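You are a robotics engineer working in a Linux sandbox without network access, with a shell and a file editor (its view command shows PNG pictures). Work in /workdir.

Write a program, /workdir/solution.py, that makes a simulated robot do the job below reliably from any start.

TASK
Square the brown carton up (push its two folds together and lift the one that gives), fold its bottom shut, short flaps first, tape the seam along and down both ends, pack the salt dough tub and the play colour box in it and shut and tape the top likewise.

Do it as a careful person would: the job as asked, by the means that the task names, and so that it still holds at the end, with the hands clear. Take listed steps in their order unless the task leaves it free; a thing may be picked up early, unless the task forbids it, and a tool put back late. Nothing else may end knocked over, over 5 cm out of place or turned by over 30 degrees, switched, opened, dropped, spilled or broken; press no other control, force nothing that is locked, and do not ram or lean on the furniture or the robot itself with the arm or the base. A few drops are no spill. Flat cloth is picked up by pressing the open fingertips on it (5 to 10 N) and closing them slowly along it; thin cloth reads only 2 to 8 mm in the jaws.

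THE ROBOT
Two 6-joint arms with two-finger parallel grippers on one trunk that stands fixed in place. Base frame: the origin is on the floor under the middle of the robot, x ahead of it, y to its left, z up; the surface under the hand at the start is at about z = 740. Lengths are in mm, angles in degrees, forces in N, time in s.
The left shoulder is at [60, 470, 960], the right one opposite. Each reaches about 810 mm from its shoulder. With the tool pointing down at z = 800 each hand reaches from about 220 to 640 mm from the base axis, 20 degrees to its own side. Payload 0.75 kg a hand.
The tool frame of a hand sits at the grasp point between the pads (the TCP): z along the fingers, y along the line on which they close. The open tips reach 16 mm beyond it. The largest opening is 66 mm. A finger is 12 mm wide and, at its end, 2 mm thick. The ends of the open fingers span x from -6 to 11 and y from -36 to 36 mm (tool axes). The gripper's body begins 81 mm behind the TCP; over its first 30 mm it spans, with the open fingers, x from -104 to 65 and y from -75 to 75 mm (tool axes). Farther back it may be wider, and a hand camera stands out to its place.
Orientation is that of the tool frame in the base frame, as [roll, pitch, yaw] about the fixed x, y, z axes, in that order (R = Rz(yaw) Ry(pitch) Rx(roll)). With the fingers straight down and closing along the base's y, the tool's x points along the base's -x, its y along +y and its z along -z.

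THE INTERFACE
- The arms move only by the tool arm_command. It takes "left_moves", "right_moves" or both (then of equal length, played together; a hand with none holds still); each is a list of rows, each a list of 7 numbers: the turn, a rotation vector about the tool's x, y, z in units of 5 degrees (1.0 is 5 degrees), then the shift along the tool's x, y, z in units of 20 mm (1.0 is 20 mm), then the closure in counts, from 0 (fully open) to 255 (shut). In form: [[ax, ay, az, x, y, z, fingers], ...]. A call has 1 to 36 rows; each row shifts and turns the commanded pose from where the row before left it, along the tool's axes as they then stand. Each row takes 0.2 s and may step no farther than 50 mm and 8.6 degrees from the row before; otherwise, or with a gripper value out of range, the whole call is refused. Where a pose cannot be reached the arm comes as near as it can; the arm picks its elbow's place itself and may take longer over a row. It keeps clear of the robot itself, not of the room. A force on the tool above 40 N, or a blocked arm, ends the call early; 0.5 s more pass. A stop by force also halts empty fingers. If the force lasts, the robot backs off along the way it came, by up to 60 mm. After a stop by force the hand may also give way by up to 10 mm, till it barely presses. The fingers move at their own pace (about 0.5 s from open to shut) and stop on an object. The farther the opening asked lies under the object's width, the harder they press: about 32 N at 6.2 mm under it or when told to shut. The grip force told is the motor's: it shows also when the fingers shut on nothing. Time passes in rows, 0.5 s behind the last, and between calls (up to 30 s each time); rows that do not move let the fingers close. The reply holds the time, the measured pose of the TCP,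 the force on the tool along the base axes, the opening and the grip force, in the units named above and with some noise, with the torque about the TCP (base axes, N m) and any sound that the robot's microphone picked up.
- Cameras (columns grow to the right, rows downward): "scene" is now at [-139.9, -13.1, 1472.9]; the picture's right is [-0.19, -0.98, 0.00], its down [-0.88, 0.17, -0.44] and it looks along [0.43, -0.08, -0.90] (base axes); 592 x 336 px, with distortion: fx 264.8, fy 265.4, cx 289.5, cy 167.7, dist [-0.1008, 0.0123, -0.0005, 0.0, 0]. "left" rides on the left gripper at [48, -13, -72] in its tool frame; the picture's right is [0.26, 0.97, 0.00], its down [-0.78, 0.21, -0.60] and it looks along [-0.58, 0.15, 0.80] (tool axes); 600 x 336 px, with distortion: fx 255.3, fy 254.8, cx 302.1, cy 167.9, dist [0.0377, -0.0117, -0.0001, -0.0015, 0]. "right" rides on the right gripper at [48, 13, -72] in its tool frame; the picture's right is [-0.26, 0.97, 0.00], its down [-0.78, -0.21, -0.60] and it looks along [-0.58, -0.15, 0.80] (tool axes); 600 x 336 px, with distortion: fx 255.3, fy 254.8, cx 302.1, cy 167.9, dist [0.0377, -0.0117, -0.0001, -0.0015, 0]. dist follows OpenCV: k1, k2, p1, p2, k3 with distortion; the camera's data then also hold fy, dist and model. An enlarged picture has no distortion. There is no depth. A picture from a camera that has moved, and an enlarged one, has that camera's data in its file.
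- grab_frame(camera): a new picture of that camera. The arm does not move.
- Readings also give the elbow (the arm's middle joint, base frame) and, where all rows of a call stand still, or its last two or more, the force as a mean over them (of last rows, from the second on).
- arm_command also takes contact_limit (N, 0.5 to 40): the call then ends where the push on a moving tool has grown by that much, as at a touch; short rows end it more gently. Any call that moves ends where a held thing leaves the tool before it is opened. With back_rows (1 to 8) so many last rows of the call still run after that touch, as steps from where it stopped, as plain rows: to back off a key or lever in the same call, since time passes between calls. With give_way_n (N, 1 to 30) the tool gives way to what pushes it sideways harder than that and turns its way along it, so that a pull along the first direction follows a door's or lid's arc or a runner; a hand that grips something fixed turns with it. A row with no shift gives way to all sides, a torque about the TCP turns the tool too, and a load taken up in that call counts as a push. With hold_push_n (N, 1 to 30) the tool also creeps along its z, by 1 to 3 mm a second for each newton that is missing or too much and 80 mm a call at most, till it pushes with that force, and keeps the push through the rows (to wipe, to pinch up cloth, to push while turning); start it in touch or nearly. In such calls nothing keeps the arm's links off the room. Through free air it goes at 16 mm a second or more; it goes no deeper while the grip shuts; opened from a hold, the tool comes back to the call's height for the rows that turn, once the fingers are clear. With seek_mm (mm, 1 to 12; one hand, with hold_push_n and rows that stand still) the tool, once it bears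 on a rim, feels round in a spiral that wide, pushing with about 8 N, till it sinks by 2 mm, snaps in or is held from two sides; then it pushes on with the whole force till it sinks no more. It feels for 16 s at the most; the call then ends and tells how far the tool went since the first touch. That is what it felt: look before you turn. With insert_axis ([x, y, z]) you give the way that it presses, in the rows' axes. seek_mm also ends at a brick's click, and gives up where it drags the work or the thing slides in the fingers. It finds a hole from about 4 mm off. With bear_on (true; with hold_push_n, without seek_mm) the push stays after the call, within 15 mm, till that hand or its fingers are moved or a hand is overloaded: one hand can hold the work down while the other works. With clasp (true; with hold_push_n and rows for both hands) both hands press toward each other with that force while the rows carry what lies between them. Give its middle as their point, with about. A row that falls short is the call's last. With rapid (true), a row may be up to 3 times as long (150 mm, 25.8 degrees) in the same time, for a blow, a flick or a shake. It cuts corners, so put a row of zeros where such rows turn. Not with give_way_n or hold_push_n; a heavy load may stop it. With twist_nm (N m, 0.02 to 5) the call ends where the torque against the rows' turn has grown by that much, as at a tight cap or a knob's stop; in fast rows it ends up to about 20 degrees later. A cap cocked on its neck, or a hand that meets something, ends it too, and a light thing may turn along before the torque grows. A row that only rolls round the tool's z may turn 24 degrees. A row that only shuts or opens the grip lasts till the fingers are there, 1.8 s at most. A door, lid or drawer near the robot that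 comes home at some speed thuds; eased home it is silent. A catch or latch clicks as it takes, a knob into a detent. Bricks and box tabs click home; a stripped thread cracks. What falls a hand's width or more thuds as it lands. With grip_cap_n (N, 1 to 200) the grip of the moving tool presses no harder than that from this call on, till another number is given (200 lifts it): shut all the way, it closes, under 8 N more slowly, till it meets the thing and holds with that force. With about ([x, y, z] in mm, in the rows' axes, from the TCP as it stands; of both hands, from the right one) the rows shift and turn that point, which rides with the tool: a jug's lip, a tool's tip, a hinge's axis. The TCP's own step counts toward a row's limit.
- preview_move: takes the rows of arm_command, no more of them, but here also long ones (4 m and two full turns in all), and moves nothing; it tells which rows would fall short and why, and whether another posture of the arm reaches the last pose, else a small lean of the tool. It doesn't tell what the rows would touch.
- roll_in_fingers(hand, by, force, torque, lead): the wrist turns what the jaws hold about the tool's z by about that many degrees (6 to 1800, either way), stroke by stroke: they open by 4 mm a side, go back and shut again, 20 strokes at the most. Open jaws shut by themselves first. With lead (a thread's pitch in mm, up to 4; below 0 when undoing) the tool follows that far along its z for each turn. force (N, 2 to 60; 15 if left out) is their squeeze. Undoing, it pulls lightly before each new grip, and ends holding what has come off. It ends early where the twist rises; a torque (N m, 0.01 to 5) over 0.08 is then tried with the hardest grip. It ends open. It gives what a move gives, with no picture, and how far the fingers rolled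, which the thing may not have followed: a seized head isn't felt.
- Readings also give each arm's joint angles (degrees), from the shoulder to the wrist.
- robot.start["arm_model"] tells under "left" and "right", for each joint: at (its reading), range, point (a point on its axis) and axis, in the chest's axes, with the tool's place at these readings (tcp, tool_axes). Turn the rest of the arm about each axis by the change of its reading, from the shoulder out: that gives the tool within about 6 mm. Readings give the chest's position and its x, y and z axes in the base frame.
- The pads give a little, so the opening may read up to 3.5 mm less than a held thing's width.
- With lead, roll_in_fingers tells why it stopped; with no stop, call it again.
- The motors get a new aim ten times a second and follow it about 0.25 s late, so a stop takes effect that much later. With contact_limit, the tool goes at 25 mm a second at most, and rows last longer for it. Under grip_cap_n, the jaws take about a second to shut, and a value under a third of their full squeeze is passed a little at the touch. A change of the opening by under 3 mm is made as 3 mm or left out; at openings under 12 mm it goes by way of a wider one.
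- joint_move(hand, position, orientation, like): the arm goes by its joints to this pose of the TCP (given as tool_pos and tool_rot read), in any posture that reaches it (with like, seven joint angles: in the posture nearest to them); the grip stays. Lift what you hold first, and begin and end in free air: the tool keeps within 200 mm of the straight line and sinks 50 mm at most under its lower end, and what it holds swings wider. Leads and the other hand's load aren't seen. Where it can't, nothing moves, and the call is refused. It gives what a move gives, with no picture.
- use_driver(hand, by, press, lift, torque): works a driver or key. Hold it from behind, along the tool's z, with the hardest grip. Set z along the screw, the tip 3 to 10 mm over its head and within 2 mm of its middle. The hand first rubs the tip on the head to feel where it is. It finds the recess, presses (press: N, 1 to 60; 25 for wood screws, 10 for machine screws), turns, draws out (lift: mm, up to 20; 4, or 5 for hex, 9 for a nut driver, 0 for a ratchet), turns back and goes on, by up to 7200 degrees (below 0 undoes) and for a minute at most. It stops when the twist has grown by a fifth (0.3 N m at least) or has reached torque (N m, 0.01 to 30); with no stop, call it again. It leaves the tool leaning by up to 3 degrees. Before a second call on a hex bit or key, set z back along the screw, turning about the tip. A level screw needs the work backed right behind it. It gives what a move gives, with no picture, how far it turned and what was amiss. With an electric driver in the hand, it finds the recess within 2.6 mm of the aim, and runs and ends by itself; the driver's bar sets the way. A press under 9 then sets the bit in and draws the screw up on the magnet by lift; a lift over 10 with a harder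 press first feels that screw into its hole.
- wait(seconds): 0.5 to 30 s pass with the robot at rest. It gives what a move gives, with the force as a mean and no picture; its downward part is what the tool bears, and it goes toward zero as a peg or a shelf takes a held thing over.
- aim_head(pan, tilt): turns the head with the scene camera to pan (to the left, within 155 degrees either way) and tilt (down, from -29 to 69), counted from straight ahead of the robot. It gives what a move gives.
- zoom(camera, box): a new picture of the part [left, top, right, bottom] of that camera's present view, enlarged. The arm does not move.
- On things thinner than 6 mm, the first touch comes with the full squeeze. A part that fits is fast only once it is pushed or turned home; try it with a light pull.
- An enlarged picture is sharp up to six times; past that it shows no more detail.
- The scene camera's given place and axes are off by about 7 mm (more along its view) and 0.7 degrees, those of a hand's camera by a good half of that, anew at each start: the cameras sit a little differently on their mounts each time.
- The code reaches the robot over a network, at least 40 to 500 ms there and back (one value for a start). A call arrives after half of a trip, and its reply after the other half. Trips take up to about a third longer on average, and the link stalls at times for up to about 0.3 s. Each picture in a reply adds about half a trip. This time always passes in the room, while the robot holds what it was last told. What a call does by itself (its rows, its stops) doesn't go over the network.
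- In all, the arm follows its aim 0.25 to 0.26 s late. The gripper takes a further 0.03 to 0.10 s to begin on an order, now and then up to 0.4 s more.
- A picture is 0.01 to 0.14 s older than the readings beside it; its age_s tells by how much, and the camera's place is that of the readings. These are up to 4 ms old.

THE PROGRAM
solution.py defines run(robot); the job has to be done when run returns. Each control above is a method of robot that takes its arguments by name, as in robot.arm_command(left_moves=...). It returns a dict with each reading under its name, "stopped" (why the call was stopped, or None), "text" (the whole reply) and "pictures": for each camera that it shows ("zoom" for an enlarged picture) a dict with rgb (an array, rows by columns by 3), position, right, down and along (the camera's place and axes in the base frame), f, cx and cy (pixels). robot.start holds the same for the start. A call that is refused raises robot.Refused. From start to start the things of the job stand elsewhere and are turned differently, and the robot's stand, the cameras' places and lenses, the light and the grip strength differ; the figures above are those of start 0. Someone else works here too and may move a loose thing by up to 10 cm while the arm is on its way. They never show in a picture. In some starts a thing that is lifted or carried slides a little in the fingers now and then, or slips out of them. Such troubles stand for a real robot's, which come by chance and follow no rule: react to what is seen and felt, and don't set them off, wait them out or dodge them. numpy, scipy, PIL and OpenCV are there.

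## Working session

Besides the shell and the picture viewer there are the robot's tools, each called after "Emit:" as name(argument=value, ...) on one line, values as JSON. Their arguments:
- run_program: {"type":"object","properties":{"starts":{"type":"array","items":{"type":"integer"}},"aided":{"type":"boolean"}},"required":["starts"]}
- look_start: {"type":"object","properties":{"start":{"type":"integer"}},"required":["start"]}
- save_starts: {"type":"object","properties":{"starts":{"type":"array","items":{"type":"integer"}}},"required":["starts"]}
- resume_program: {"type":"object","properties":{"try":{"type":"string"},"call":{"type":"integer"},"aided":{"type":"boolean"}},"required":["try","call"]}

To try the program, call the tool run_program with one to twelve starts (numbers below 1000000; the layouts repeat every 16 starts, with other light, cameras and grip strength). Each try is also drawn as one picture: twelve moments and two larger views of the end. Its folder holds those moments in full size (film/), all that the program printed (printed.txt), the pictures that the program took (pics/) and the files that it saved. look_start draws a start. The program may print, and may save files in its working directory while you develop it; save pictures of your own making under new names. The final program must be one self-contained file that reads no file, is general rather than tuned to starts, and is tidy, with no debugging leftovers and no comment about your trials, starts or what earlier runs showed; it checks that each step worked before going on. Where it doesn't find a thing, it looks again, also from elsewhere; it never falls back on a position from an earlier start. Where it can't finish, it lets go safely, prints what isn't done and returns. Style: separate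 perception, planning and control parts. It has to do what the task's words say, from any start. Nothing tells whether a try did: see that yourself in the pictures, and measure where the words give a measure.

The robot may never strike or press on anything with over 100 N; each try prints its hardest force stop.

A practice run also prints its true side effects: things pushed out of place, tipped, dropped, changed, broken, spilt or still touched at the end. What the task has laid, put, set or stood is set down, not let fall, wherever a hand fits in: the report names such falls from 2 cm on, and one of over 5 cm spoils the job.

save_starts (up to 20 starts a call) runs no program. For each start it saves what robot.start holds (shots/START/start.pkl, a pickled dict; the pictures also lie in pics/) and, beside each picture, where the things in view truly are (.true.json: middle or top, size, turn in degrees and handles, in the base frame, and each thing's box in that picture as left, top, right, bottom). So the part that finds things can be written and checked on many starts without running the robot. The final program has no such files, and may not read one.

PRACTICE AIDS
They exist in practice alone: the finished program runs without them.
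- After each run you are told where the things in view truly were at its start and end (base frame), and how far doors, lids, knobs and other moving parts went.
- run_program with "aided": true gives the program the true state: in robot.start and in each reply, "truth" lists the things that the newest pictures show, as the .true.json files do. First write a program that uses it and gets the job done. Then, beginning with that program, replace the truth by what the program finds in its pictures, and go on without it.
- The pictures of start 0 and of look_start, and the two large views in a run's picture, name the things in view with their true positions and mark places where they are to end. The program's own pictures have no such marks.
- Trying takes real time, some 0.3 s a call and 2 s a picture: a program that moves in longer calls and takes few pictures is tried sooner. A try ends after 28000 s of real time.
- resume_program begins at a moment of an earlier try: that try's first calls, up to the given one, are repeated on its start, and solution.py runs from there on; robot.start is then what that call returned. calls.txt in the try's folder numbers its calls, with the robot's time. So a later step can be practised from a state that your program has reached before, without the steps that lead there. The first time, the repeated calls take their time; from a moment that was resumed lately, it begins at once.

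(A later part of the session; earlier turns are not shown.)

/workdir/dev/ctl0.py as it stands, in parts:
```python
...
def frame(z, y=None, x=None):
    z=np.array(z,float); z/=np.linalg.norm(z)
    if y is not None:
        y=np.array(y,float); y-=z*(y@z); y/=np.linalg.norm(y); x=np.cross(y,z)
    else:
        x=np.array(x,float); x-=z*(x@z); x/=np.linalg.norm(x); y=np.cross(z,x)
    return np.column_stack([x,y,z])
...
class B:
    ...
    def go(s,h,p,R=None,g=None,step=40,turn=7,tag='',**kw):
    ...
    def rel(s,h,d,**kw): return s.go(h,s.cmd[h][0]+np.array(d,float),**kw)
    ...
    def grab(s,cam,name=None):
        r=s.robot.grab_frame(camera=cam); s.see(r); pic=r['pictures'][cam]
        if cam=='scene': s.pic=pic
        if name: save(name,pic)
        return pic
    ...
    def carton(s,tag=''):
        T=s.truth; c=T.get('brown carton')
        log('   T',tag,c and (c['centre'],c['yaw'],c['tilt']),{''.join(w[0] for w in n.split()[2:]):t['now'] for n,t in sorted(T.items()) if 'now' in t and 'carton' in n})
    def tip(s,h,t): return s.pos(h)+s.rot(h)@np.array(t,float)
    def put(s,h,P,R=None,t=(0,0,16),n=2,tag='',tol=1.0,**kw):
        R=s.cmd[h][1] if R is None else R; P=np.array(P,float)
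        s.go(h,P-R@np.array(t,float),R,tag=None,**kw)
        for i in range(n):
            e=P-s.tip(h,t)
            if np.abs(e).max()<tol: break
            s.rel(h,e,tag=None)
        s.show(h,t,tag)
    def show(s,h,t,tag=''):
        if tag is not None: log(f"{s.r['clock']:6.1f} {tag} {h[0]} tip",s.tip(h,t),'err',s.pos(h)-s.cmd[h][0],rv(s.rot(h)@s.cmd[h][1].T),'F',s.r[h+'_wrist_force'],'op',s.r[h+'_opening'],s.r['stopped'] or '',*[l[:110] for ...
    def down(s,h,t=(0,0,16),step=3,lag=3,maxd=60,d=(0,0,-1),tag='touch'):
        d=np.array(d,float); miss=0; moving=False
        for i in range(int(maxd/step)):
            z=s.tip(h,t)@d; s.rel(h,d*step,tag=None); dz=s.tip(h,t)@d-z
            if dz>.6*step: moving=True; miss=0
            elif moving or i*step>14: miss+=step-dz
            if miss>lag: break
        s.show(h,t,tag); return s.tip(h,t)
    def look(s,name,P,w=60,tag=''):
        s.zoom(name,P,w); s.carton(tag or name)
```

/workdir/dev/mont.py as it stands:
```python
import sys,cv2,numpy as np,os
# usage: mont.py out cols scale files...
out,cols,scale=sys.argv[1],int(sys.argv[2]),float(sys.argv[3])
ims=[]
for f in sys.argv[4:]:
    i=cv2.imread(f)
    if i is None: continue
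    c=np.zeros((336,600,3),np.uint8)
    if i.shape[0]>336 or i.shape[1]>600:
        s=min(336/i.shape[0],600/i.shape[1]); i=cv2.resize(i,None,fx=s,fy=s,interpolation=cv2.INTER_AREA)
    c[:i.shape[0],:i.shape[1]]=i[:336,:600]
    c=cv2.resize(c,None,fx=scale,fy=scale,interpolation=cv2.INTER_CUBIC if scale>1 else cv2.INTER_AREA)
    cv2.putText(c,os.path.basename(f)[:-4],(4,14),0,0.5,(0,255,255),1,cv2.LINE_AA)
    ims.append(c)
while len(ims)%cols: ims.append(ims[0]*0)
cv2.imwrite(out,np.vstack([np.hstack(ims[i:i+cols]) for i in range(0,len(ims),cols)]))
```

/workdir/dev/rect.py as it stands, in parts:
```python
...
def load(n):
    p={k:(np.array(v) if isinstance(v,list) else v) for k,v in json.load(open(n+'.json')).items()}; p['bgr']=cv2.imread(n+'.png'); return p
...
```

View /workdir/view/m.png

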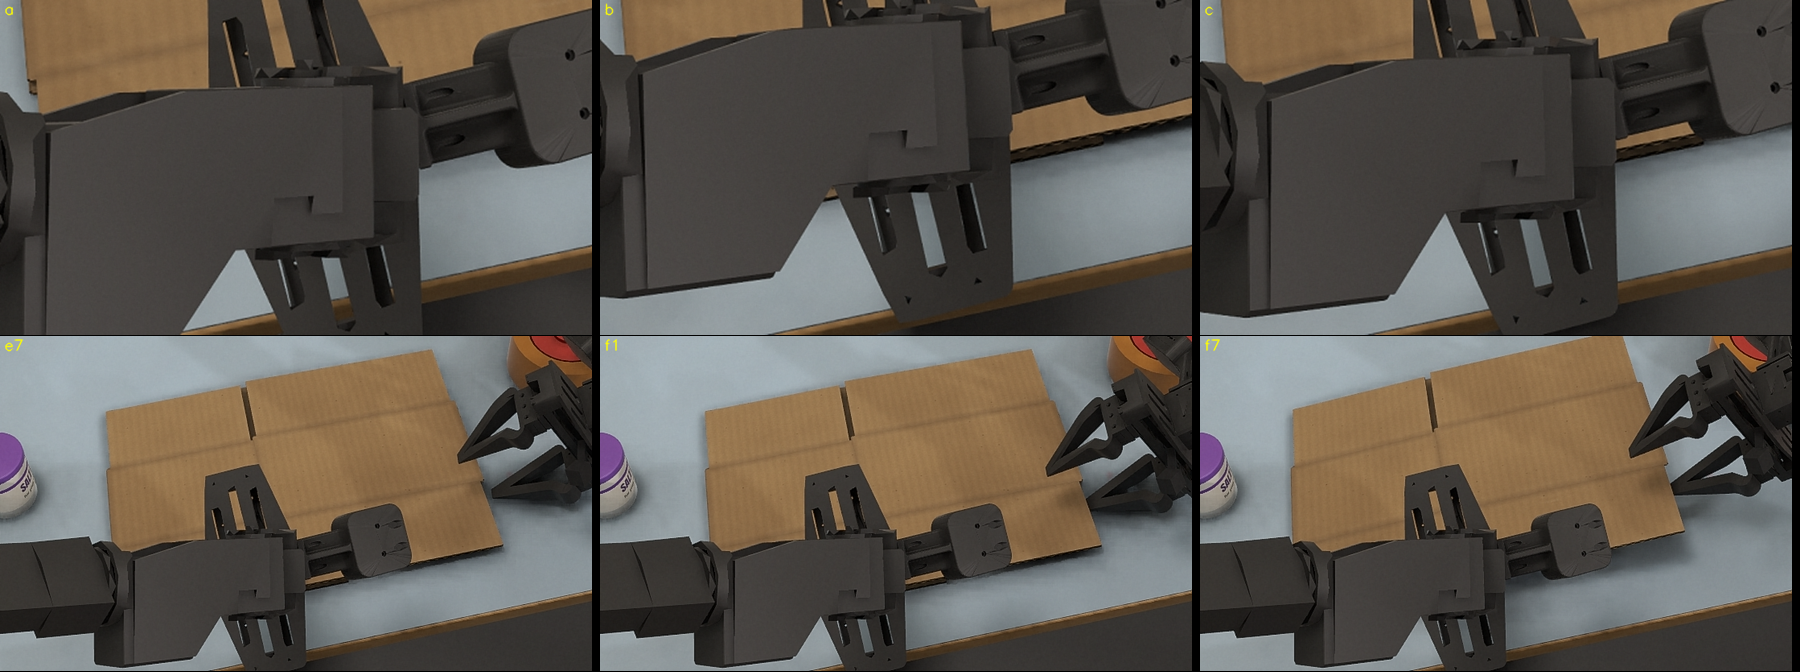

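```bash
cd /workdir; cat dev/ctl0.py dev/kin.py > solution.py; cat >> solution.py <<'EOF'
def run(robot):
    b=B(robot); b.grab('scene'); b.carton('start')
    C=[390,-70,750]; X=378; T=(0,0,16)
    a=np.radians(40); RL=frame([0,-np.sin(a),-np.cos(a)],y=[0,1,0])
    a=np.radians(40); RR=frame([0,np.sin(a),-np.cos(a)],y=[0,1,0])
    b.go('right',[X,-270,900],RR,g=255)
    b.go('left',[X,135,900],RL,g=255)
    b.put('left',[X,118,755],RL,tag='above')
    z0=b.down('left',lag=2)[2]
    b.rel('left',(0,0,4),tag=None); b.show('left',T,'ease')
    b.put('right',[X,-248,755],RR,tag='above')
    z1=b.down('right',lag=2)[2]
    b.put('right',[X,-246,z1+6],n=5,tol=.7,tag='h')
    b.look('a',C,80)
    def step(h,y,z,dy,gx=.7,gz=.7):
        t=b.tip(h,T); b.rel(h,((X-t[0])*gx,dy,(z-t[2])*gz),tag=None); b.show(h,T,'s')
    for i in range(5):
        step('right',0,z1+6,4)
        step('left',0,z0,-4)
    b.look('b',C,80)
    for i in range(8):
        step('right',0,z1+6,4,1)
        step('left',0,z0,-4,1)
        if i%2: b.look('c%d'%i,C,80)
    for i in range(8):
        step('right',0,z1+8+3*i,1,1,1)
        step('left',0,z0,-1,1)
        if i%2: b.look('d%d'%i,C,80)
EOF
```

```text
(no output)
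```

Emit:
run_program(starts=[12], aided=true)

```text
start 12: the program ran to its end; ended at 58 s after 80 calls; force stops 0; side effects: parcel is still touched; picture: runs/013_start12/film.png
truly, at the start (base frame, mm): brown carton middle [403.0, 5.0, 742.0], turned -90.0 degrees; salt dough tub middle [442.0, 196.0, 771.0], turned 13.0 degrees; brown carton inside top [361.0, 5.0, 813.0], turned -90.0 degrees; play colour box middle [466.0, 296.0, 765.0], turned -91.0 degrees; brown carton back bottom flap middle [319.0, -135.0, 751.0], turned to 0.0 degrees (shut 90.0, open 0.0); brown carton back wall middle [403.0, -135.0, 751.0], turned to 178.0 degrees (shut 90.0, open 0.0); brown carton front bottom flap middle [319.0, 5.0, 742.0], turned to 0.0 degrees (shut 90.0, open 0.0); brown carton left bottom flap middle [323.0, 35.0, 748.0], turned to 0.0 degrees (shut 90.0, open 0.0); brown carton back top flap middle [487.0, -135.0, 751.0], turned to 0.0 degrees (shut 90.0, open 0.0); brown carton left wall middle [403.0, 35.0, 748.0], turned to 2.0 degrees (shut 90.0, open 0.0); brown carton front top flap middle [487.0, 5.0, 742.0], turned to 0.0 degrees (shut 90.0, open 0.0); brown carton left top flap middle [483.0, 35.0, 748.0], turned to 0.0 degrees (shut 90.0, open 0.0); pin cap middle [423.0, 450.0, 749.0], turned 90.0 degrees; press piston middle [528.0, 445.0, 777.0], turned 90.0 degrees; noodle die middle [328.0, 450.0, 747.0], turned 90.0 degrees; red tape gun middle [442.0, -371.0, 769.0], turned 10.0 degrees
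truly, at the end (base frame, mm): brown carton middle [399.0, -3.0, 742.0], turned -90.0 degrees; salt dough tub middle [442.0, 196.0, 771.0], turned 13.0 degrees; brown carton inside top [357.0, -4.0, 814.0], turned -90.0 degrees; play colour box middle [466.0, 296.0, 765.0], turned -91.0 degrees; brown carton left wall middle [399.0, 27.0, 749.0], turned to 2.0 degrees (shut 90.0, open 0.0); brown carton right wall middle [400.0, -173.0, 744.0], turned to 2.0 degrees (shut 90.0, open 0.0); brown carton left bottom flap middle [319.0, 27.0, 749.0], turned to 0.0 degrees (shut 90.0, open 0.0); brown carton back wall middle [399.0, -143.0, 750.0], turned to 178.0 degrees (shut 90.0, open 0.0); brown carton right bottom flap middle [320.0, -173.0, 744.0], turned to 0.0 degrees (shut 90.0, open 0.0); brown carton left top flap middle [479.0, 27.0, 749.0], turned to 0.0 degrees (shut 90.0, open 0.0); brown carton front bottom flap middle [315.0, -3.0, 742.0], turned to 0.1 degrees (shut 90.0, open 0.0); brown carton back bottom flap middle [316.0, -143.0, 750.0], turned to 0.0 degrees (shut 90.0, open 0.0); red tape gun middle [442.0, -372.0, 769.0], turned 11.0 degrees; brown carton back top flap middle [483.0, -143.0, 750.0], turned to 0.0 degrees (shut 90.0, open 0.0); brown carton front top flap middle [483.0, -3.0, 742.0], turned to 0.0 degrees (shut 90.0, open 0.0); pin cap middle [423.0, 450.0, 749.0], turned 90.0 degrees
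truly, parts that move: brown carton back bottom flap turns from 90 (shut) to 0 (open) degrees: 0 at the start, 0 to 0 on the way, 0 at the end; brown carton back wall turns from 90 (shut) to 0 (open) degrees: 178 at the start, 178 to 178 on the way, 178 at the end; brown carton front bottom flap turns from 90 (shut) to 0 (open) degrees: 0 at the start, 0 to 0.1 on the way, 0.1 at the end; brown carton left bottom flap turns from 90 (shut) to 0 (open) degrees: 0 at the start, 0 to 0 on the way, 0 at the end; brown carton back top flap turns from 90 (shut) to 0 (open) degrees: 0 at the start, 0 to 0 on the way, 0 at the end; brown carton left wall turns from 90 (shut) to 0 (open) degrees: 2 at the start, 2 to 2 on the way, 2 at the end; brown carton front top flap turns from 90 (shut) to 0 (open) degrees: 0 at the start, 0 to 0 on the way, 0 at the end; brown carton left top flap turns from 90 (shut) to 0 (open) degrees: 0 at the start, 0 to 0 on the way, 0 at the end
```

```bash
cd /workdir; d=$(ls -d runs/*|tail -1); cut -c1-170 $d/log.txt; cd $d; python3 ../../dev/mont.py ../../view/m.png 3 1 a.png b.png c3.png c7.png d3.png d7.png
```

```text
   T start ([403.0, 5.0, 742.0], -90.0, 0) {'bbf': 0.0, 'btf': 0.0, 'bw': 178.0, 'fbf': 0.0, 'ftf': 0.0, 'lbf': 0.0, 'ltf': 0.0, 'lw': 2.0}
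   1.9  r cmd [ 378. -270.  900.] err [1.3 2.7 4.3] [ 0.3 -0.6  0.2] F [0.6, 1.6, 3.7] op 0.0
   3.6  l cmd [378. 135. 900.] err [2.7 1.7 5.2] [ 0.2 -0.8  0. ] F [1.9, 0.3, 3.8] op 0.0
   5.8 above l tip [377.9 118.  754.4] err [1.2 1.8 2.8] [0.3 0.  0.4] F [-4.7, 4.3, 3.9] op 0.0 
  11.2 touch l tip [379.  116.3 738.7] err [2.3 0.2 8. ] [-0.2 -0.3  0.3] F [-9.1, 8.5, 14.7] op 0.0 
  12.0 ease l tip [379.  116.3 738.7] err [2.3 0.2 4. ] [-0.1 -0.3  0.1] F [-5.6, 6.3, 6.5] op 0.0 
  14.9 above r tip [ 377.6 -245.9  753.8] err [-3.2  6.8  2.7] [ 0.6  0.3 -0. ] F [-6.8, 0.4, 3.6] op 0.0 
  21.2 touch r tip [ 377.7 -246.4  735.2] err [-3.1  6.2  8. ] [1.2 0.2 0.5] F [-11.2, -6.3, 17.8] op 0.0 
  24.3 h r tip [ 377.9 -246.   741.7] err [-0.9  6.6 -1. ] [0.5 0.5 0.1] F [2.8, 2.6, -4.1] op 0.0 
   T a ([403.0, 5.0, 742.0], -90.0, 0) {'bbf': 0.0, 'btf': 0.0, 'bw': 178.0, 'fbf': 0.0, 'ftf': 0.0, 'lbf': 0.0, 'ltf': 0.0, 'lw': 2.0, 'rbf': -0.0}
  25.2 s r tip [ 378.4 -245.9  741.8] err [-0.5  2.7 -0.5] [ 0.5  0.5 -0.1] F [-0.4, -1.2, -1.9] op 0.0 
  25.9 s l tip [379.7 115.4 738.7] err [4.1 3.3 4.2] [ 0.  -0.3  0.3] F [-5.0, 6.8, 6.6] op 0.0 
  26.7 s r tip [ 377.4 -242.6  742. ] err [-0.9  2.   0.3] [ 0.5  0.5 -0.1] F [-1.7, -1.8, -0.9] op 0.0 
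  27.5 s l tip [380.5 113.5 738.6] err [6.1 5.4 4.2] [ 0.1 -0.4  0.7] F [-5.2, 8.7, 7.2] op 0.0 
  28.3 s r tip [ 376.8 -239.1  742. ] err [-1.9  1.5  1. ] [ 0.5  0.4 -0. ] F [-3.7, -1.6, 1.1] op 0.0 
  29.1 s l tip [380.3 111.2 738.7] err [7.5 7.  4.4] [ 0.2 -0.4  1. ] F [-4.3, 11.5, 12.2] op 0.0 
  29.8 s r tip [ 378.6 -234.2  743.3] err [-0.9  2.4  2.8] [ 0.6  0.2 -0. ] F [-4.1, -2.3, 3.8] op 0.0 
  30.6 s l tip [379.8 107.7 738.6] err [8.4 7.6 4.2] [ 0.1 -0.6  1. ] F [-5.6, 10.3, 9.9] op 0.0 
  31.4 s r tip [ 378.  -230.6  742.7] err [-1.   2.   3.7] [ 0.6  0.2 -0.1] F [-5.6, -3.1, 4.8] op 0.0 
  32.2 s l tip [380.1 105.2 738.5] err [9.9 9.  4.1] [ 0.2 -0.6  1.2] F [-4.2, 7.5, 5.4] op 0.0 
   T b ([402.0, 4.0, 742.0], -90.0, 0) {'bbf': 0.0, 'btf': 0.0, 'bw': 178.0, 'fbf': 0.0, 'ftf': 0.0, 'lbf': 0.0, 'ltf': 0.0, 'lw': 2.0, 'rbf': -0.0}
  33.1 s r tip [ 380.3 -231.9  740.8] err [ 1.9 -3.3  2.6] [ 0.4  0.1 -0.9] F [-4.6, -7.1, 5.7] op 0.0 
  33.8 s l tip [379.9 103.3 738.6] err [11.3 11.1  4.2] [ 0.2 -0.6  1.4] F [-7.2, 14.1, 11.5] op 0.0 
  34.6 s r tip [ 382.5 -232.2  740.7] err [ 6.6 -7.5  2.2] [ 0.3 -0.  -1.4] F [-1.0, -8.3, 4.4] op 0.0 
  35.4 s l tip [380.2 103.  738.4] err [13.7 14.8  3.9] [ 0.3 -0.5  1.7] F [-7.6, 16.7, 13.1] op 0.0 
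   T c1 ([403.0, 3.0, 742.0], -89.0, 0) {'bbf': 0.0, 'btf': 0.0, 'bw': 178.0, 'fbf': 0.0, 'ftf': 0.0, 'lbf': 0.0, 'ltf': 0.0, 'lw': 2.0, 'rbf': -0.0}
  36.3 s r tip [ 383.7 -232.1  740.2] err [ 12.4 -11.4   1.2] [ 0.3 -0.  -2.5] F [4.2, -11.3, 2.6] op 0.0 
  37.0 s l tip [381.1 102.4 738.3] err [17.  18.2  3.6] [ 0.4 -0.5  2.1] F [-6.6, 19.0, 13.5] op 0.0 
  37.8 s r tip [ 383.2 -232.2  740.3] err [ 17.4 -15.5   0.5] [ 0.2 -0.1 -3.6] F [7.8, -11.2, -0.2] op 0.0 
  38.6 s l tip [382.6 101.6 738.5] err [22.  21.4  3.6] [ 0.5 -0.7  2.6] F [-4.2, 20.3, 15.1] op 0.0 
   T c3 ([405.0, 2.0, 742.0], -89.0, 0) {'bbf': 0.0, 'btf': 0.0, 'bw': 178.0, 'fbf': 0.1, 'ftf': 0.0, 'lbf': 0.0, 'ltf': 0.0, 'lw': 2.0, 'rbf': 0.0}
  39.5 s r tip [ 382.2 -232.7  740.3] err [ 20.8 -20.   -0.1] [-0.  -0.2 -4.3] F [8.4, -14.2, 0.8] op 0.0 
  40.3 s l tip [384.3 101.  738.4] err [28.6 24.7  3.4] [ 0.6 -1.1  3.2] F [0.8, 20.7, 14.9] op 0.0 
  41.0 s r tip [ 381.  -233.5  740.3] err [ 22.9 -24.7  -0.8] [-0.2 -0.2 -5. ] F [8.9, -16.2, -0.7] op 0.0 
  41.8 s l tip [385.  100.6 738.4] err [35.7 28.3  3.3] [ 0.6 -1.1  4.4] F [3.3, 20.6, 14.0] op 0.0 
   T c5 ([406.0, 0.0, 742.0], -90.0, 0) {'bbf': 0.0, 'btf': 0.0, 'bw': 178.0, 'fbf': 0.1, 'ftf': 0.0, 'lbf': 0.0, 'ltf': 0.0, 'lw': 2.0, 'rbf': 0.0}
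  42.7 s r tip [ 380.7 -233.8  740.4] err [ 25.2 -28.9  -1.3] [-0.4 -0.3 -5.5] F [7.2, -20.0, 1.6] op 0.0 
  43.5 s l tip [385.1 100.6 738.4] err [42.6 32.3  3.2] [ 0.7 -1.2  5.6] F [5.5, 20.5, 13.1] op 0.0 
  44.3 s r tip [ 380.7 -233.7  740.4] err [ 27.8 -32.8  -1.8] [-0.7 -0.5 -5.9] F [6.2, -23.2, 2.9] op 0.0 
  45.1 s l tip [385.2 100.8 738.4] err [49.6 36.4  3. ] [ 0.8 -1.4  6.7] F [7.6, 23.0, 12.6] op 0.0 
   T c7 ([406.0, 0.0, 742.0], -90.0, 0) {'bbf': 0.0, 'btf': 0.0, 'bw': 178.0, 'fbf': 0.1, 'ftf': 0.0, 'lbf': 0.0, 'ltf': 0.0, 'lw': 2.0, 'rbf': 0.0}
  46.0 s r tip [ 379.1 -233.9  740.8] err [ 28.8 -33.9  -4.1] [-0.9 -0.4 -6.2] F [9.4, -22.3, -2.2] op 0.0 
  46.7 s l tip [383.2 101.  738.5] err [54.5 37.6  3. ] [ 0.8 -1.5  7.7] F [10.3, 19.1, 9.1] op 0.0 
  47.5 s r tip [ 373.6 -233.9  741. ] err [ 24.3 -34.8  -9.1] [-1.4  0.1 -5.9] F [7.4, -21.9, -8.1] op 0.0 
  48.3 s l tip [380.7 101.2 738.3] err [56.9 38.8  2.7] [ 0.9 -1.4  8. ] F [11.1, 20.4, 8.5] op 0.0 
   T d1 ([400.0, 0.0, 742.0], -91.0, 0) {'bbf': 0.0, 'btf': 0.0, 'bw': 178.0, 'fbf': 0.1, 'ftf': 0.0, 'lbf': 0.0, 'ltf': 0.0, 'lw': 2.0, 'rbf': 0.0}
  49.1 s r tip [ 372.6 -234.5  741.1] err [0. 0. 0.] [0. 0. 0.] F [-3.7, -2.4, 3.2] op 0.0 stopped in row 1 (left hand): the arm was blocked (hand on something outside); 
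  49.9 s l tip [381.  100.9 738.6] err [59.6 39.5  2.9] [ 0.9 -1.4  8.3] F [3.6, -1.3, 0.0] op 0.0  stops so far: 1
  50.6 s r tip [ 371.4 -235.5  744.6] err [-5.1 -1.9 -7. ] [-0.2  0.7  0. ] F [-1.5, -1.5, -5.6] op 0.0  stops so far: 1
  51.4 s l tip [381.2 100.7 738.6] err [62.8 40.3  2.9] [ 0.8 -1.3  8.8] F [6.2, -1.7, -0.2] op 0.0  stops so far: 1
   T d3 ([401.0, 0.0, 742.0], -91.0, 0) {'bbf': 0.0, 'btf': 0.0, 'bw': 178.0, 'fbf': 0.1, 'ftf': 0.0, 'lbf': 0.0, 'ltf': 0.0, 'lw': 2.0, 'rbf': 0.0}
  52.3 s r tip [ 377.3 -233.5  754.6] err [-5.4 -0.9 -7. ] [-0.1  0.7  0.2] F [-1.7, 0.8, -5.9] op 0.0  stops so far: 1
  53.1 s l tip [380.1  99.2 738.9] err [64.8 39.8  3.1] [ 0.8 -1.3  9. ] F [6.5, -2.3, -1.7] op 0.0  stops so far: 1
  53.9 s r tip [ 378.5 -232.8  757.9] err [-4.8 -1.2 -7.1] [-0.1  0.7  0.2] F [-2.2, -0.6, -6.6] op 0.0  stops so far: 1
  54.6 s l tip [378.1  98.1 738.8] err [64.6 39.7  3.2] [ 0.7 -1.4  9.1] F [6.0, -3.2, -3.2] op 0.0  stops so far: 1
   T d5 ([399.0, -3.0, 742.0], -90.0, 0) {'bbf': 0.0, 'btf': 0.0, 'bw': 178.0, 'fbf': 0.1, 'ftf': 0.0, 'lbf': 0.0, 'ltf': 0.0, 'lw': 2.0, 'rbf': 0.0}
  55.5 s r tip [ 380.2 -232.5  762. ] err [-2.5 -2.  -6. ] [-0.   0.5 -0.1] F [0.5, -0.3, -6.8] op 0.0  stops so far: 1
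  56.3 s l tip [377.7  97.8 738.8] err [64.2 40.4  3.3] [ 0.7 -1.4  9. ] F [3.1, -0.1, -0.5] op 0.0  stops so far: 1
  57.1 s r tip [ 381.8 -231.8  765.3] err [ 1.2 -2.3 -4.8] [ 0.1  0.2 -0.3] F [3.2, 1.0, -7.0] op 0.0  stops so far: 1
  57.9 s l tip [377.4  97.6 738.6] err [63.5 41.2  3.2] [ 0.7 -1.6  8.9] F [1.4, 2.0, 0.1] op 0.0  stops so far: 1
   T d7 ([399.0, -3.0, 742.0], -90.0, 0) {'bbf': 0.0, 'btf': 0.0, 'bw': 178.0, 'fbf': 0.1, 'ftf': 0.0, 'lbf': 0.0, 'ltf': 0.0, 'lw': 2.0, 'rbf': 0.0}
```

View /workdir/view/m.png

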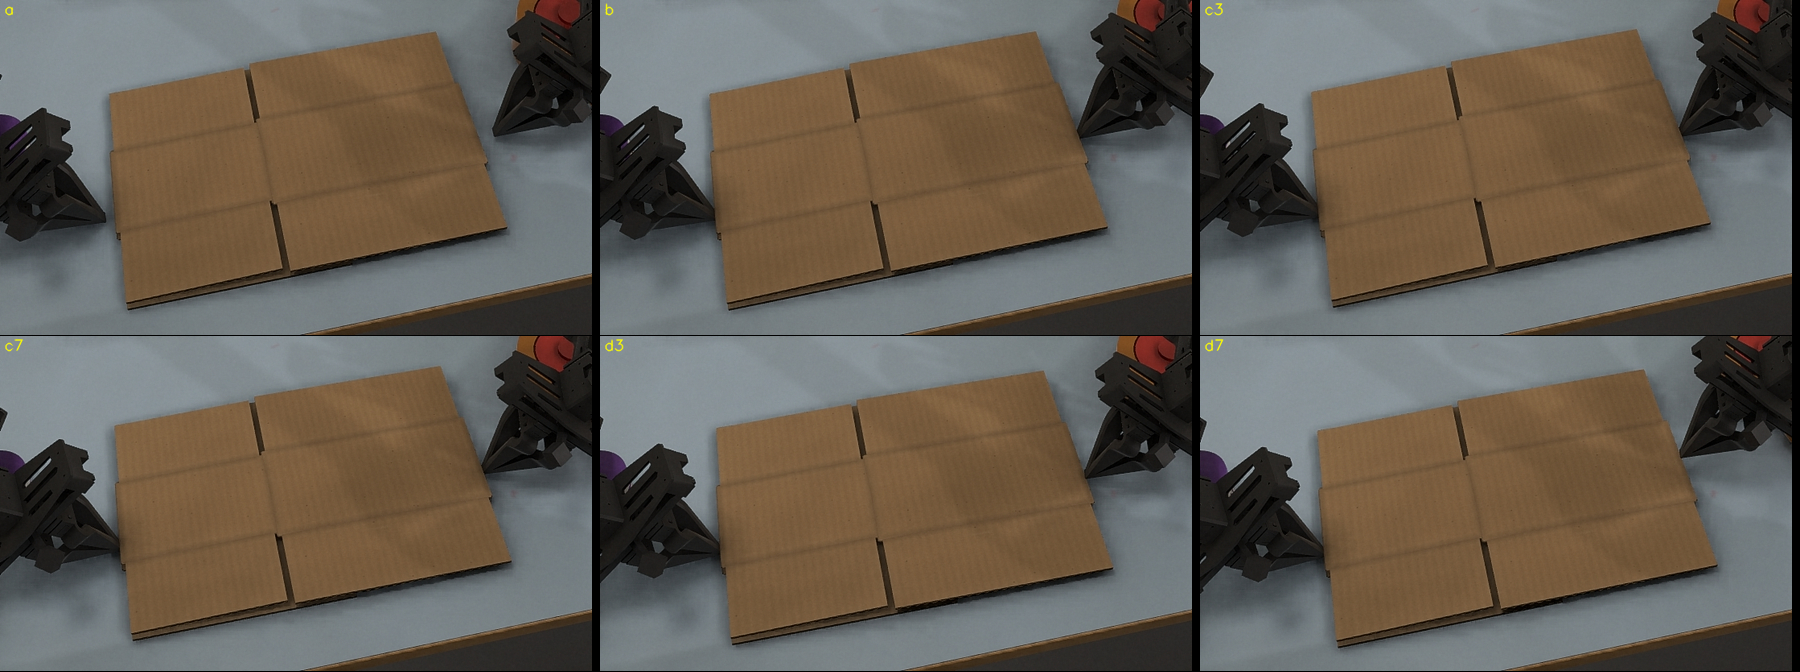

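```bash
cd /workdir; cat > dev/lay.py <<'EOF'
import json,glob,numpy as np
for s in range(16):
    T={}
    for f in glob.glob(f'shots/{s}/pics/*.true.json'):
        t=json.load(open(f))
        for e in (t if isinstance(t,list) else t.get('things')): T[e['name']]=e
    f=lambda n:(f"({T[n]['centre'][0]:4.0f},{T[n]['centre'][1]:5.0f},{T[n].get('yaw',0):5.0f})" if n in T else '       -          ')
    oth=[f"{n.split()[-1]}({e['centre'][0]:.0f},{e['centre'][1]:.0f})" for n,e in T.items() if 'carton' not in n and n not in('salt dough tub','play colour box','red tape gun') and 'centre' in e]
    print(f'{s:2d} C',f('brown carton'),'tub',f('salt dough tub'),'box',f('play colour box'),'gun',f('red tape gun'),'leaf',f('carton leaflet'),' '.join(oth))
EOF
python3 dev/lay.py; python3 dev/mont.py view/m.png 4 0.8 $(for i in $(seq 0 15); do echo shots/$i/pics/000_scene.png; done)
```

```text
 0 C ( 472,  -96,  -92) tub ( 300,   72,  142) box ( 466,  128, -179) gun ( 436, -430,    5) leaf        -           die(328,350) cap(423,350) piston(528,345)
 1 C ( 351, -128, -100) tub ( 336,   49,  167) box ( 486,  142,  160) gun        -           leaf ( 599, -149,  -92) cap(373,300) die(278,300) piston(478,295)
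 2 C        -           tub ( 374,  152, -129) box ( 578,  174,   20) gun        -           leaf        -           dish(378,740) pin(493,745) block(493,745) lever(506,825) stand(536,615) die(388,490)
 3 C        -           tub ( 433,   96,  100) box ( 479,  200,   19) gun        -           leaf        -           pin(443,695) block(443,695) dish(328,690) lever(456,775) stand(485,565) die(338,440)
 4 C ( 405,   51,  -97) tub ( 414,  315,  116) box ( 372,  217,   -7) gun        -           leaf ( 625,  -40, -101) cap(373,450) die(278,450) piston(478,445)
 5 C ( 506, -174,  -85) tub ( 336,   -3,  124) box ( 523,  153,  -84) gun ( 487, -513,   -3) leaf        -           die(328,300) cap(423,300) piston(528,295)
 6 C ( 364,   16,  -81) tub ( 613,  196,   31) box ( 430,  217,   10) gun        -           leaf        -           die(378,350) cap(473,350) die(388,440) piston(578,345)
 7 C        -           tub ( 358,  201,  104) box ( 471,  241,  -55) gun ( 527, -363,   17) leaf ( 729,   11,  -78) die(378,450)
 8 C ( 482,  -61,  -67) tub ( 392,  213,  165) box ( 493,  262,   35) gun ( 517, -432,   -4) leaf        -           die(378,350) cap(473,350) die(388,440)
 9 C        -           tub ( 347,  111,  157) box ( 456,   36, -143) gun        -           leaf ( 645, -233,  -90) cap(373,250) die(278,250) piston(478,245) knob(383,340) die(288,340)
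10 C ( 365,  -69, -111) tub ( 327,  167,  158) box ( 461,  174,   99) gun        -           leaf        -           piston(478,395) cap(373,400) die(278,400) barrel(488,485)
11 C ( 403, -195,  -90) tub ( 414,   79,   88) box ( 519,  -40, -175) gun ( 442, -571,   10) leaf        -           die(328,250) cap(423,250) piston(528,245)
12 C ( 403,    5,  -90) tub ( 442,  196,   13) box ( 466,  296,  -91) gun ( 442, -371,   10) leaf        -           cap(423,450) piston(528,445) die(328,450)
13 C        -           tub ( 321,   33,  117) box ( 523,   30,   80) gun        -           leaf        -           pin(443,645) block(443,645) dish(328,640) lever(456,725) stand(486,515)
14 C        -           tub ( 338,   45, -177) box ( 340,  219,  -21) gun ( 469, -436,   -1) leaf        -           die(328,350) cap(423,350) piston(528,345) die(338,440)
15 C        -           tub ( 492,   74,  126) box ( 373,  150, -126) gun ( 473, -427,   20) leaf        -           die(378,350) cap(473,350) piston(578,345) die(388,440)
```

View /workdir/view/m.png

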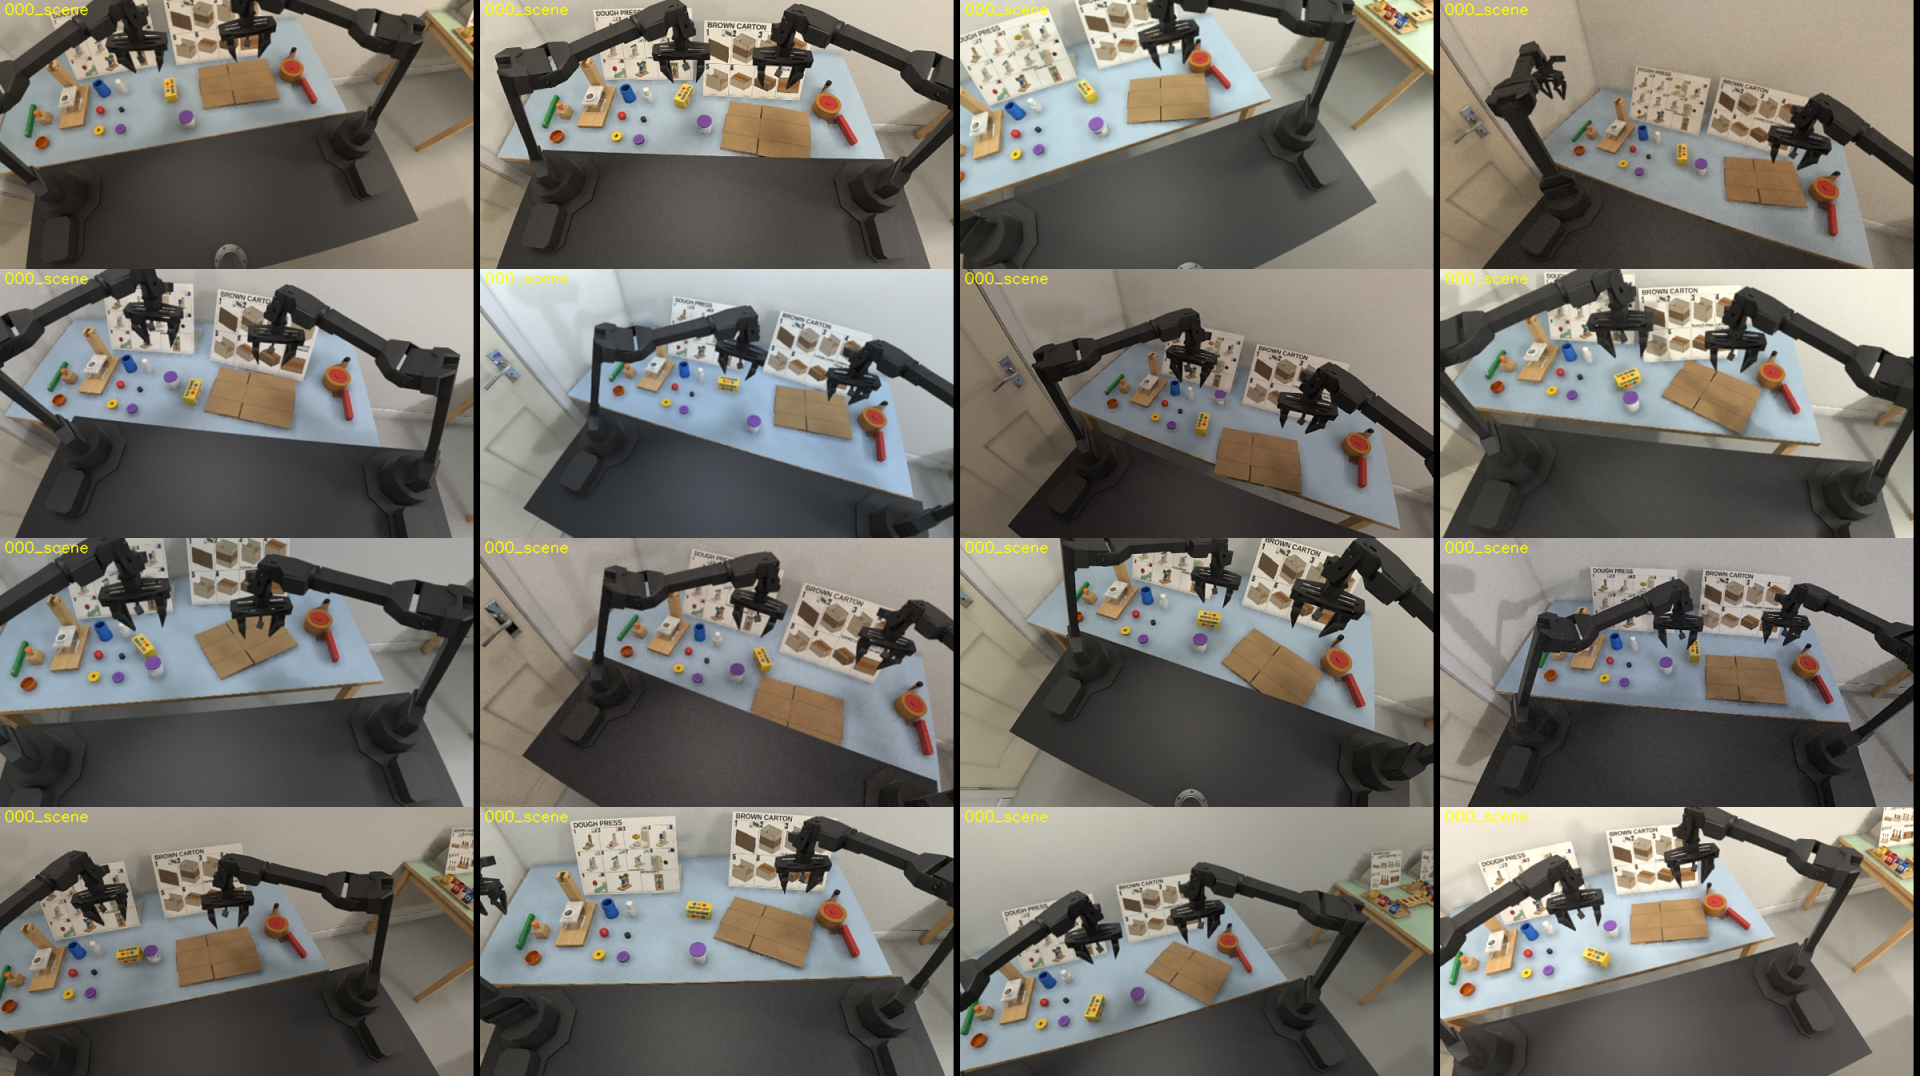

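```bash
cd /workdir; cat dev/ctl0.py dev/kin.py > solution.py; cat >> solution.py <<'EOF'
def run(robot):
    b=B(robot); b.grab('scene'); b.carton('start'); T=(0,0,16)
    def cf():
        c=b.truth['brown carton']; a=np.radians(c['yaw']+90); o=np.array(c['centre'][:2]+[0.])
        v=np.array([np.cos(a),np.sin(a),0]); u=np.array([-np.sin(a),np.cos(a),0])
        return lambda V,U,z: o+v*V+u*U+[0,0,z]
    P=cf()
    b.go('left',[330,139,950],D,g=255)
    b.go('right',[330,-330,950],D,g=255)
    b.put('right',P(0,-70,800),D,n=0); b.put('right',P(0,-70,762),D,n=0); b.down('right',lag=2)
    b.rel('right',(0,75,0),step=10); b.rel('right',(0,0,40)); b.go('right',[360,-330,900]); b.look('0',P(0,-40,750),80); P=cf()
    a=np.radians(32); RL=frame([np.sin(a),0,-np.cos(a)],y=[1,0,0])
    b.go('left',P(-150,-15,880),RL,g=255)
    b.put('left',P(-135,-15,755),RL,tag='above')
    z0=b.down('left',lag=2)[2]
    b.put('left',P(-132,-15,z0+5.5),n=5,tol=.8,tag='h')
    for x in (-126,-120,-115,-111):
        e=P(x,-15,z0+5.5)-b.tip('left',T); b.rel('left',e,tag=None); b.show('left',T,'adv')
    b.look('b',P(-120,-15,745),40)
    b.down('left',step=2,lag=5)
    b.look('c',P(-120,-15,745),40); P=cf()
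    a=np.radians(55); RR=frame([0,np.sin(a),-np.cos(a)],y=[0,1,1]); t=(0,-35,16); C=P(0,-70,780)
    b.go('right',P(-60,-275,880),RR,g=0)
    b.put('right',P(-60,-255,755),RR,t=t,tag='above')
    z1=b.down('right',t=t,lag=1.5)[2]
    b.put('right',P(-60,-252,z1+1.5),t=t,n=5,tol=.8,tag='h')
    for i in range(5):
        e=P(-60,-248+i*4,z1+1.5)-b.tip('right',t); b.rel('right',e,tag=None); b.show('right',t,'in')
    b.look('e',C,80)
    for i in range(12):
        th=np.radians(5+i*5)
        e=P(-60,-100-132*np.cos(th),z1+132*np.sin(th))-b.tip('right',t); b.rel('right',e,tag=None); b.show('right',t,'up')
        if i%2: b.look('f%d'%i,C,80)
EOF
```

```text
(no output)
```

Emit:
run_program(starts=[0], aided=true)

```text
start 0: the program ran to its end; ended at 89 s after 77 calls; force stops 2, the hardest at 53 N; side effects: parcel left bottom is still touched; picture: runs/014_start0/film.png
truly, at the start (base frame, mm): brown carton middle [472.0, -96.0, 742.0], turned -92.0 degrees; salt dough tub middle [300.0, 72.0, 771.0], turned 142.0 degrees; brown carton inside top [430.0, -95.0, 813.0], turned -92.0 degrees; play colour box middle [466.0, 128.0, 765.0], turned -179.0 degrees; brown carton back bottom flap middle [384.0, -233.0, 751.0], turned to 0.0 degrees (shut 90.0, open 0.0); brown carton front bottom flap middle [388.0, -93.0, 742.0], turned to 0.0 degrees (shut 90.0, open 0.0); brown carton left bottom flap middle [393.0, -63.0, 748.0], turned to 0.0 degrees (shut 90.0, open 0.0); brown carton back wall middle [468.0, -236.0, 751.0], turned to 178.0 degrees (shut 90.0, open 0.0); brown carton left wall middle [473.0, -66.0, 748.0], turned to 2.0 degrees (shut 90.0, open 0.0); noodle die middle [328.0, 350.0, 747.0], turned 90.0 degrees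; pin cap middle [423.0, 350.0, 749.0], turned 90.0 degrees; brown carton back top flap middle [551.0, -238.0, 751.0], turned to 0.0 degrees (shut 90.0, open 0.0); brown carton left top flap middle [552.0, -68.0, 748.0], turned to 0.0 degrees (shut 90.0, open 0.0); brown carton front top flap middle [555.0, -98.0, 742.0], turned to 0.0 degrees (shut 90.0, open 0.0); press piston middle [528.0, 345.0, 777.0], turned 90.0 degrees; red tape gun middle [436.0, -430.0, 769.0], turned 5.0 degrees
truly, at the end (base frame, mm): brown carton middle [472.0, -96.0, 742.0], turned -92.0 degrees; salt dough tub middle [300.0, 72.0, 771.0], turned 142.0 degrees; brown carton inside top [430.0, -95.0, 814.0], turned -92.0 degrees; play colour box middle [466.0, 128.0, 765.0], turned -179.0 degrees; brown carton front bottom flap middle [389.0, -94.0, 742.0], turned to -0.0 degrees (shut 90.0, open 0.0); brown carton left bottom flap middle [393.0, -64.0, 748.0], turned to 0.4 degrees (shut 90.0, open 0.0); brown carton back bottom flap middle [384.0, -234.0, 751.0], turned to 0.0 degrees (shut 90.0, open 0.0); brown carton left wall middle [473.0, -66.0, 748.0], turned to 2.0 degrees (shut 90.0, open 0.0); brown carton back wall middle [468.0, -236.0, 751.0], turned to 178.0 degrees (shut 90.0, open 0.0); brown carton left top flap middle [553.0, -69.0, 748.0], turned to 0.0 degrees (shut 90.0, open 0.0); brown carton front top flap middle [556.0, -99.0, 742.0], turned to 0.0 degrees (shut 90.0, open 0.0); brown carton back top flap middle [552.0, -239.0, 751.0], turned to 0.0 degrees (shut 90.0, open 0.0); red tape gun middle [452.0, -424.0, 769.0], turned 5.0 degrees; carton leaflet middle [723.0, -116.0, 873.0], turned -91.0 degrees
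truly, parts that move: brown carton back bottom flap turns from 90 (shut) to 0 (open) degrees: 0 at the start, 0 to 0 on the way, 0 at the end; brown carton front bottom flap turns from 90 (shut) to 0 (open) degrees: 0 at the start, -0.1 to 0 on the way, -0 at the end; brown carton left bottom flap turns from 90 (shut) to 0 (open) degrees: 0 at the start, 0 to 0.6 on the way, 0.4 at the end; brown carton back wall turns from 90 (shut) to 0 (open) degrees: 178 at the start, 178 to 178 on the way, 178 at the end; brown carton left wall turns from 90 (shut) to 0 (open) degrees: 2 at the start, 2 to 2 on the way, 2 at the end; brown carton back top flap turns from 90 (shut) to 0 (open) degrees: 0 at the start, 0 to 0 on the way, 0 at the end; brown carton left top flap turns from 90 (shut) to 0 (open) degrees: 0 at the start, 0 to 0 on the way, 0 at the end; brown carton front top flap turns from 90 (shut) to 0 (open) degrees: 0 at the start, 0 to 0 on the way, 0 at the end
```

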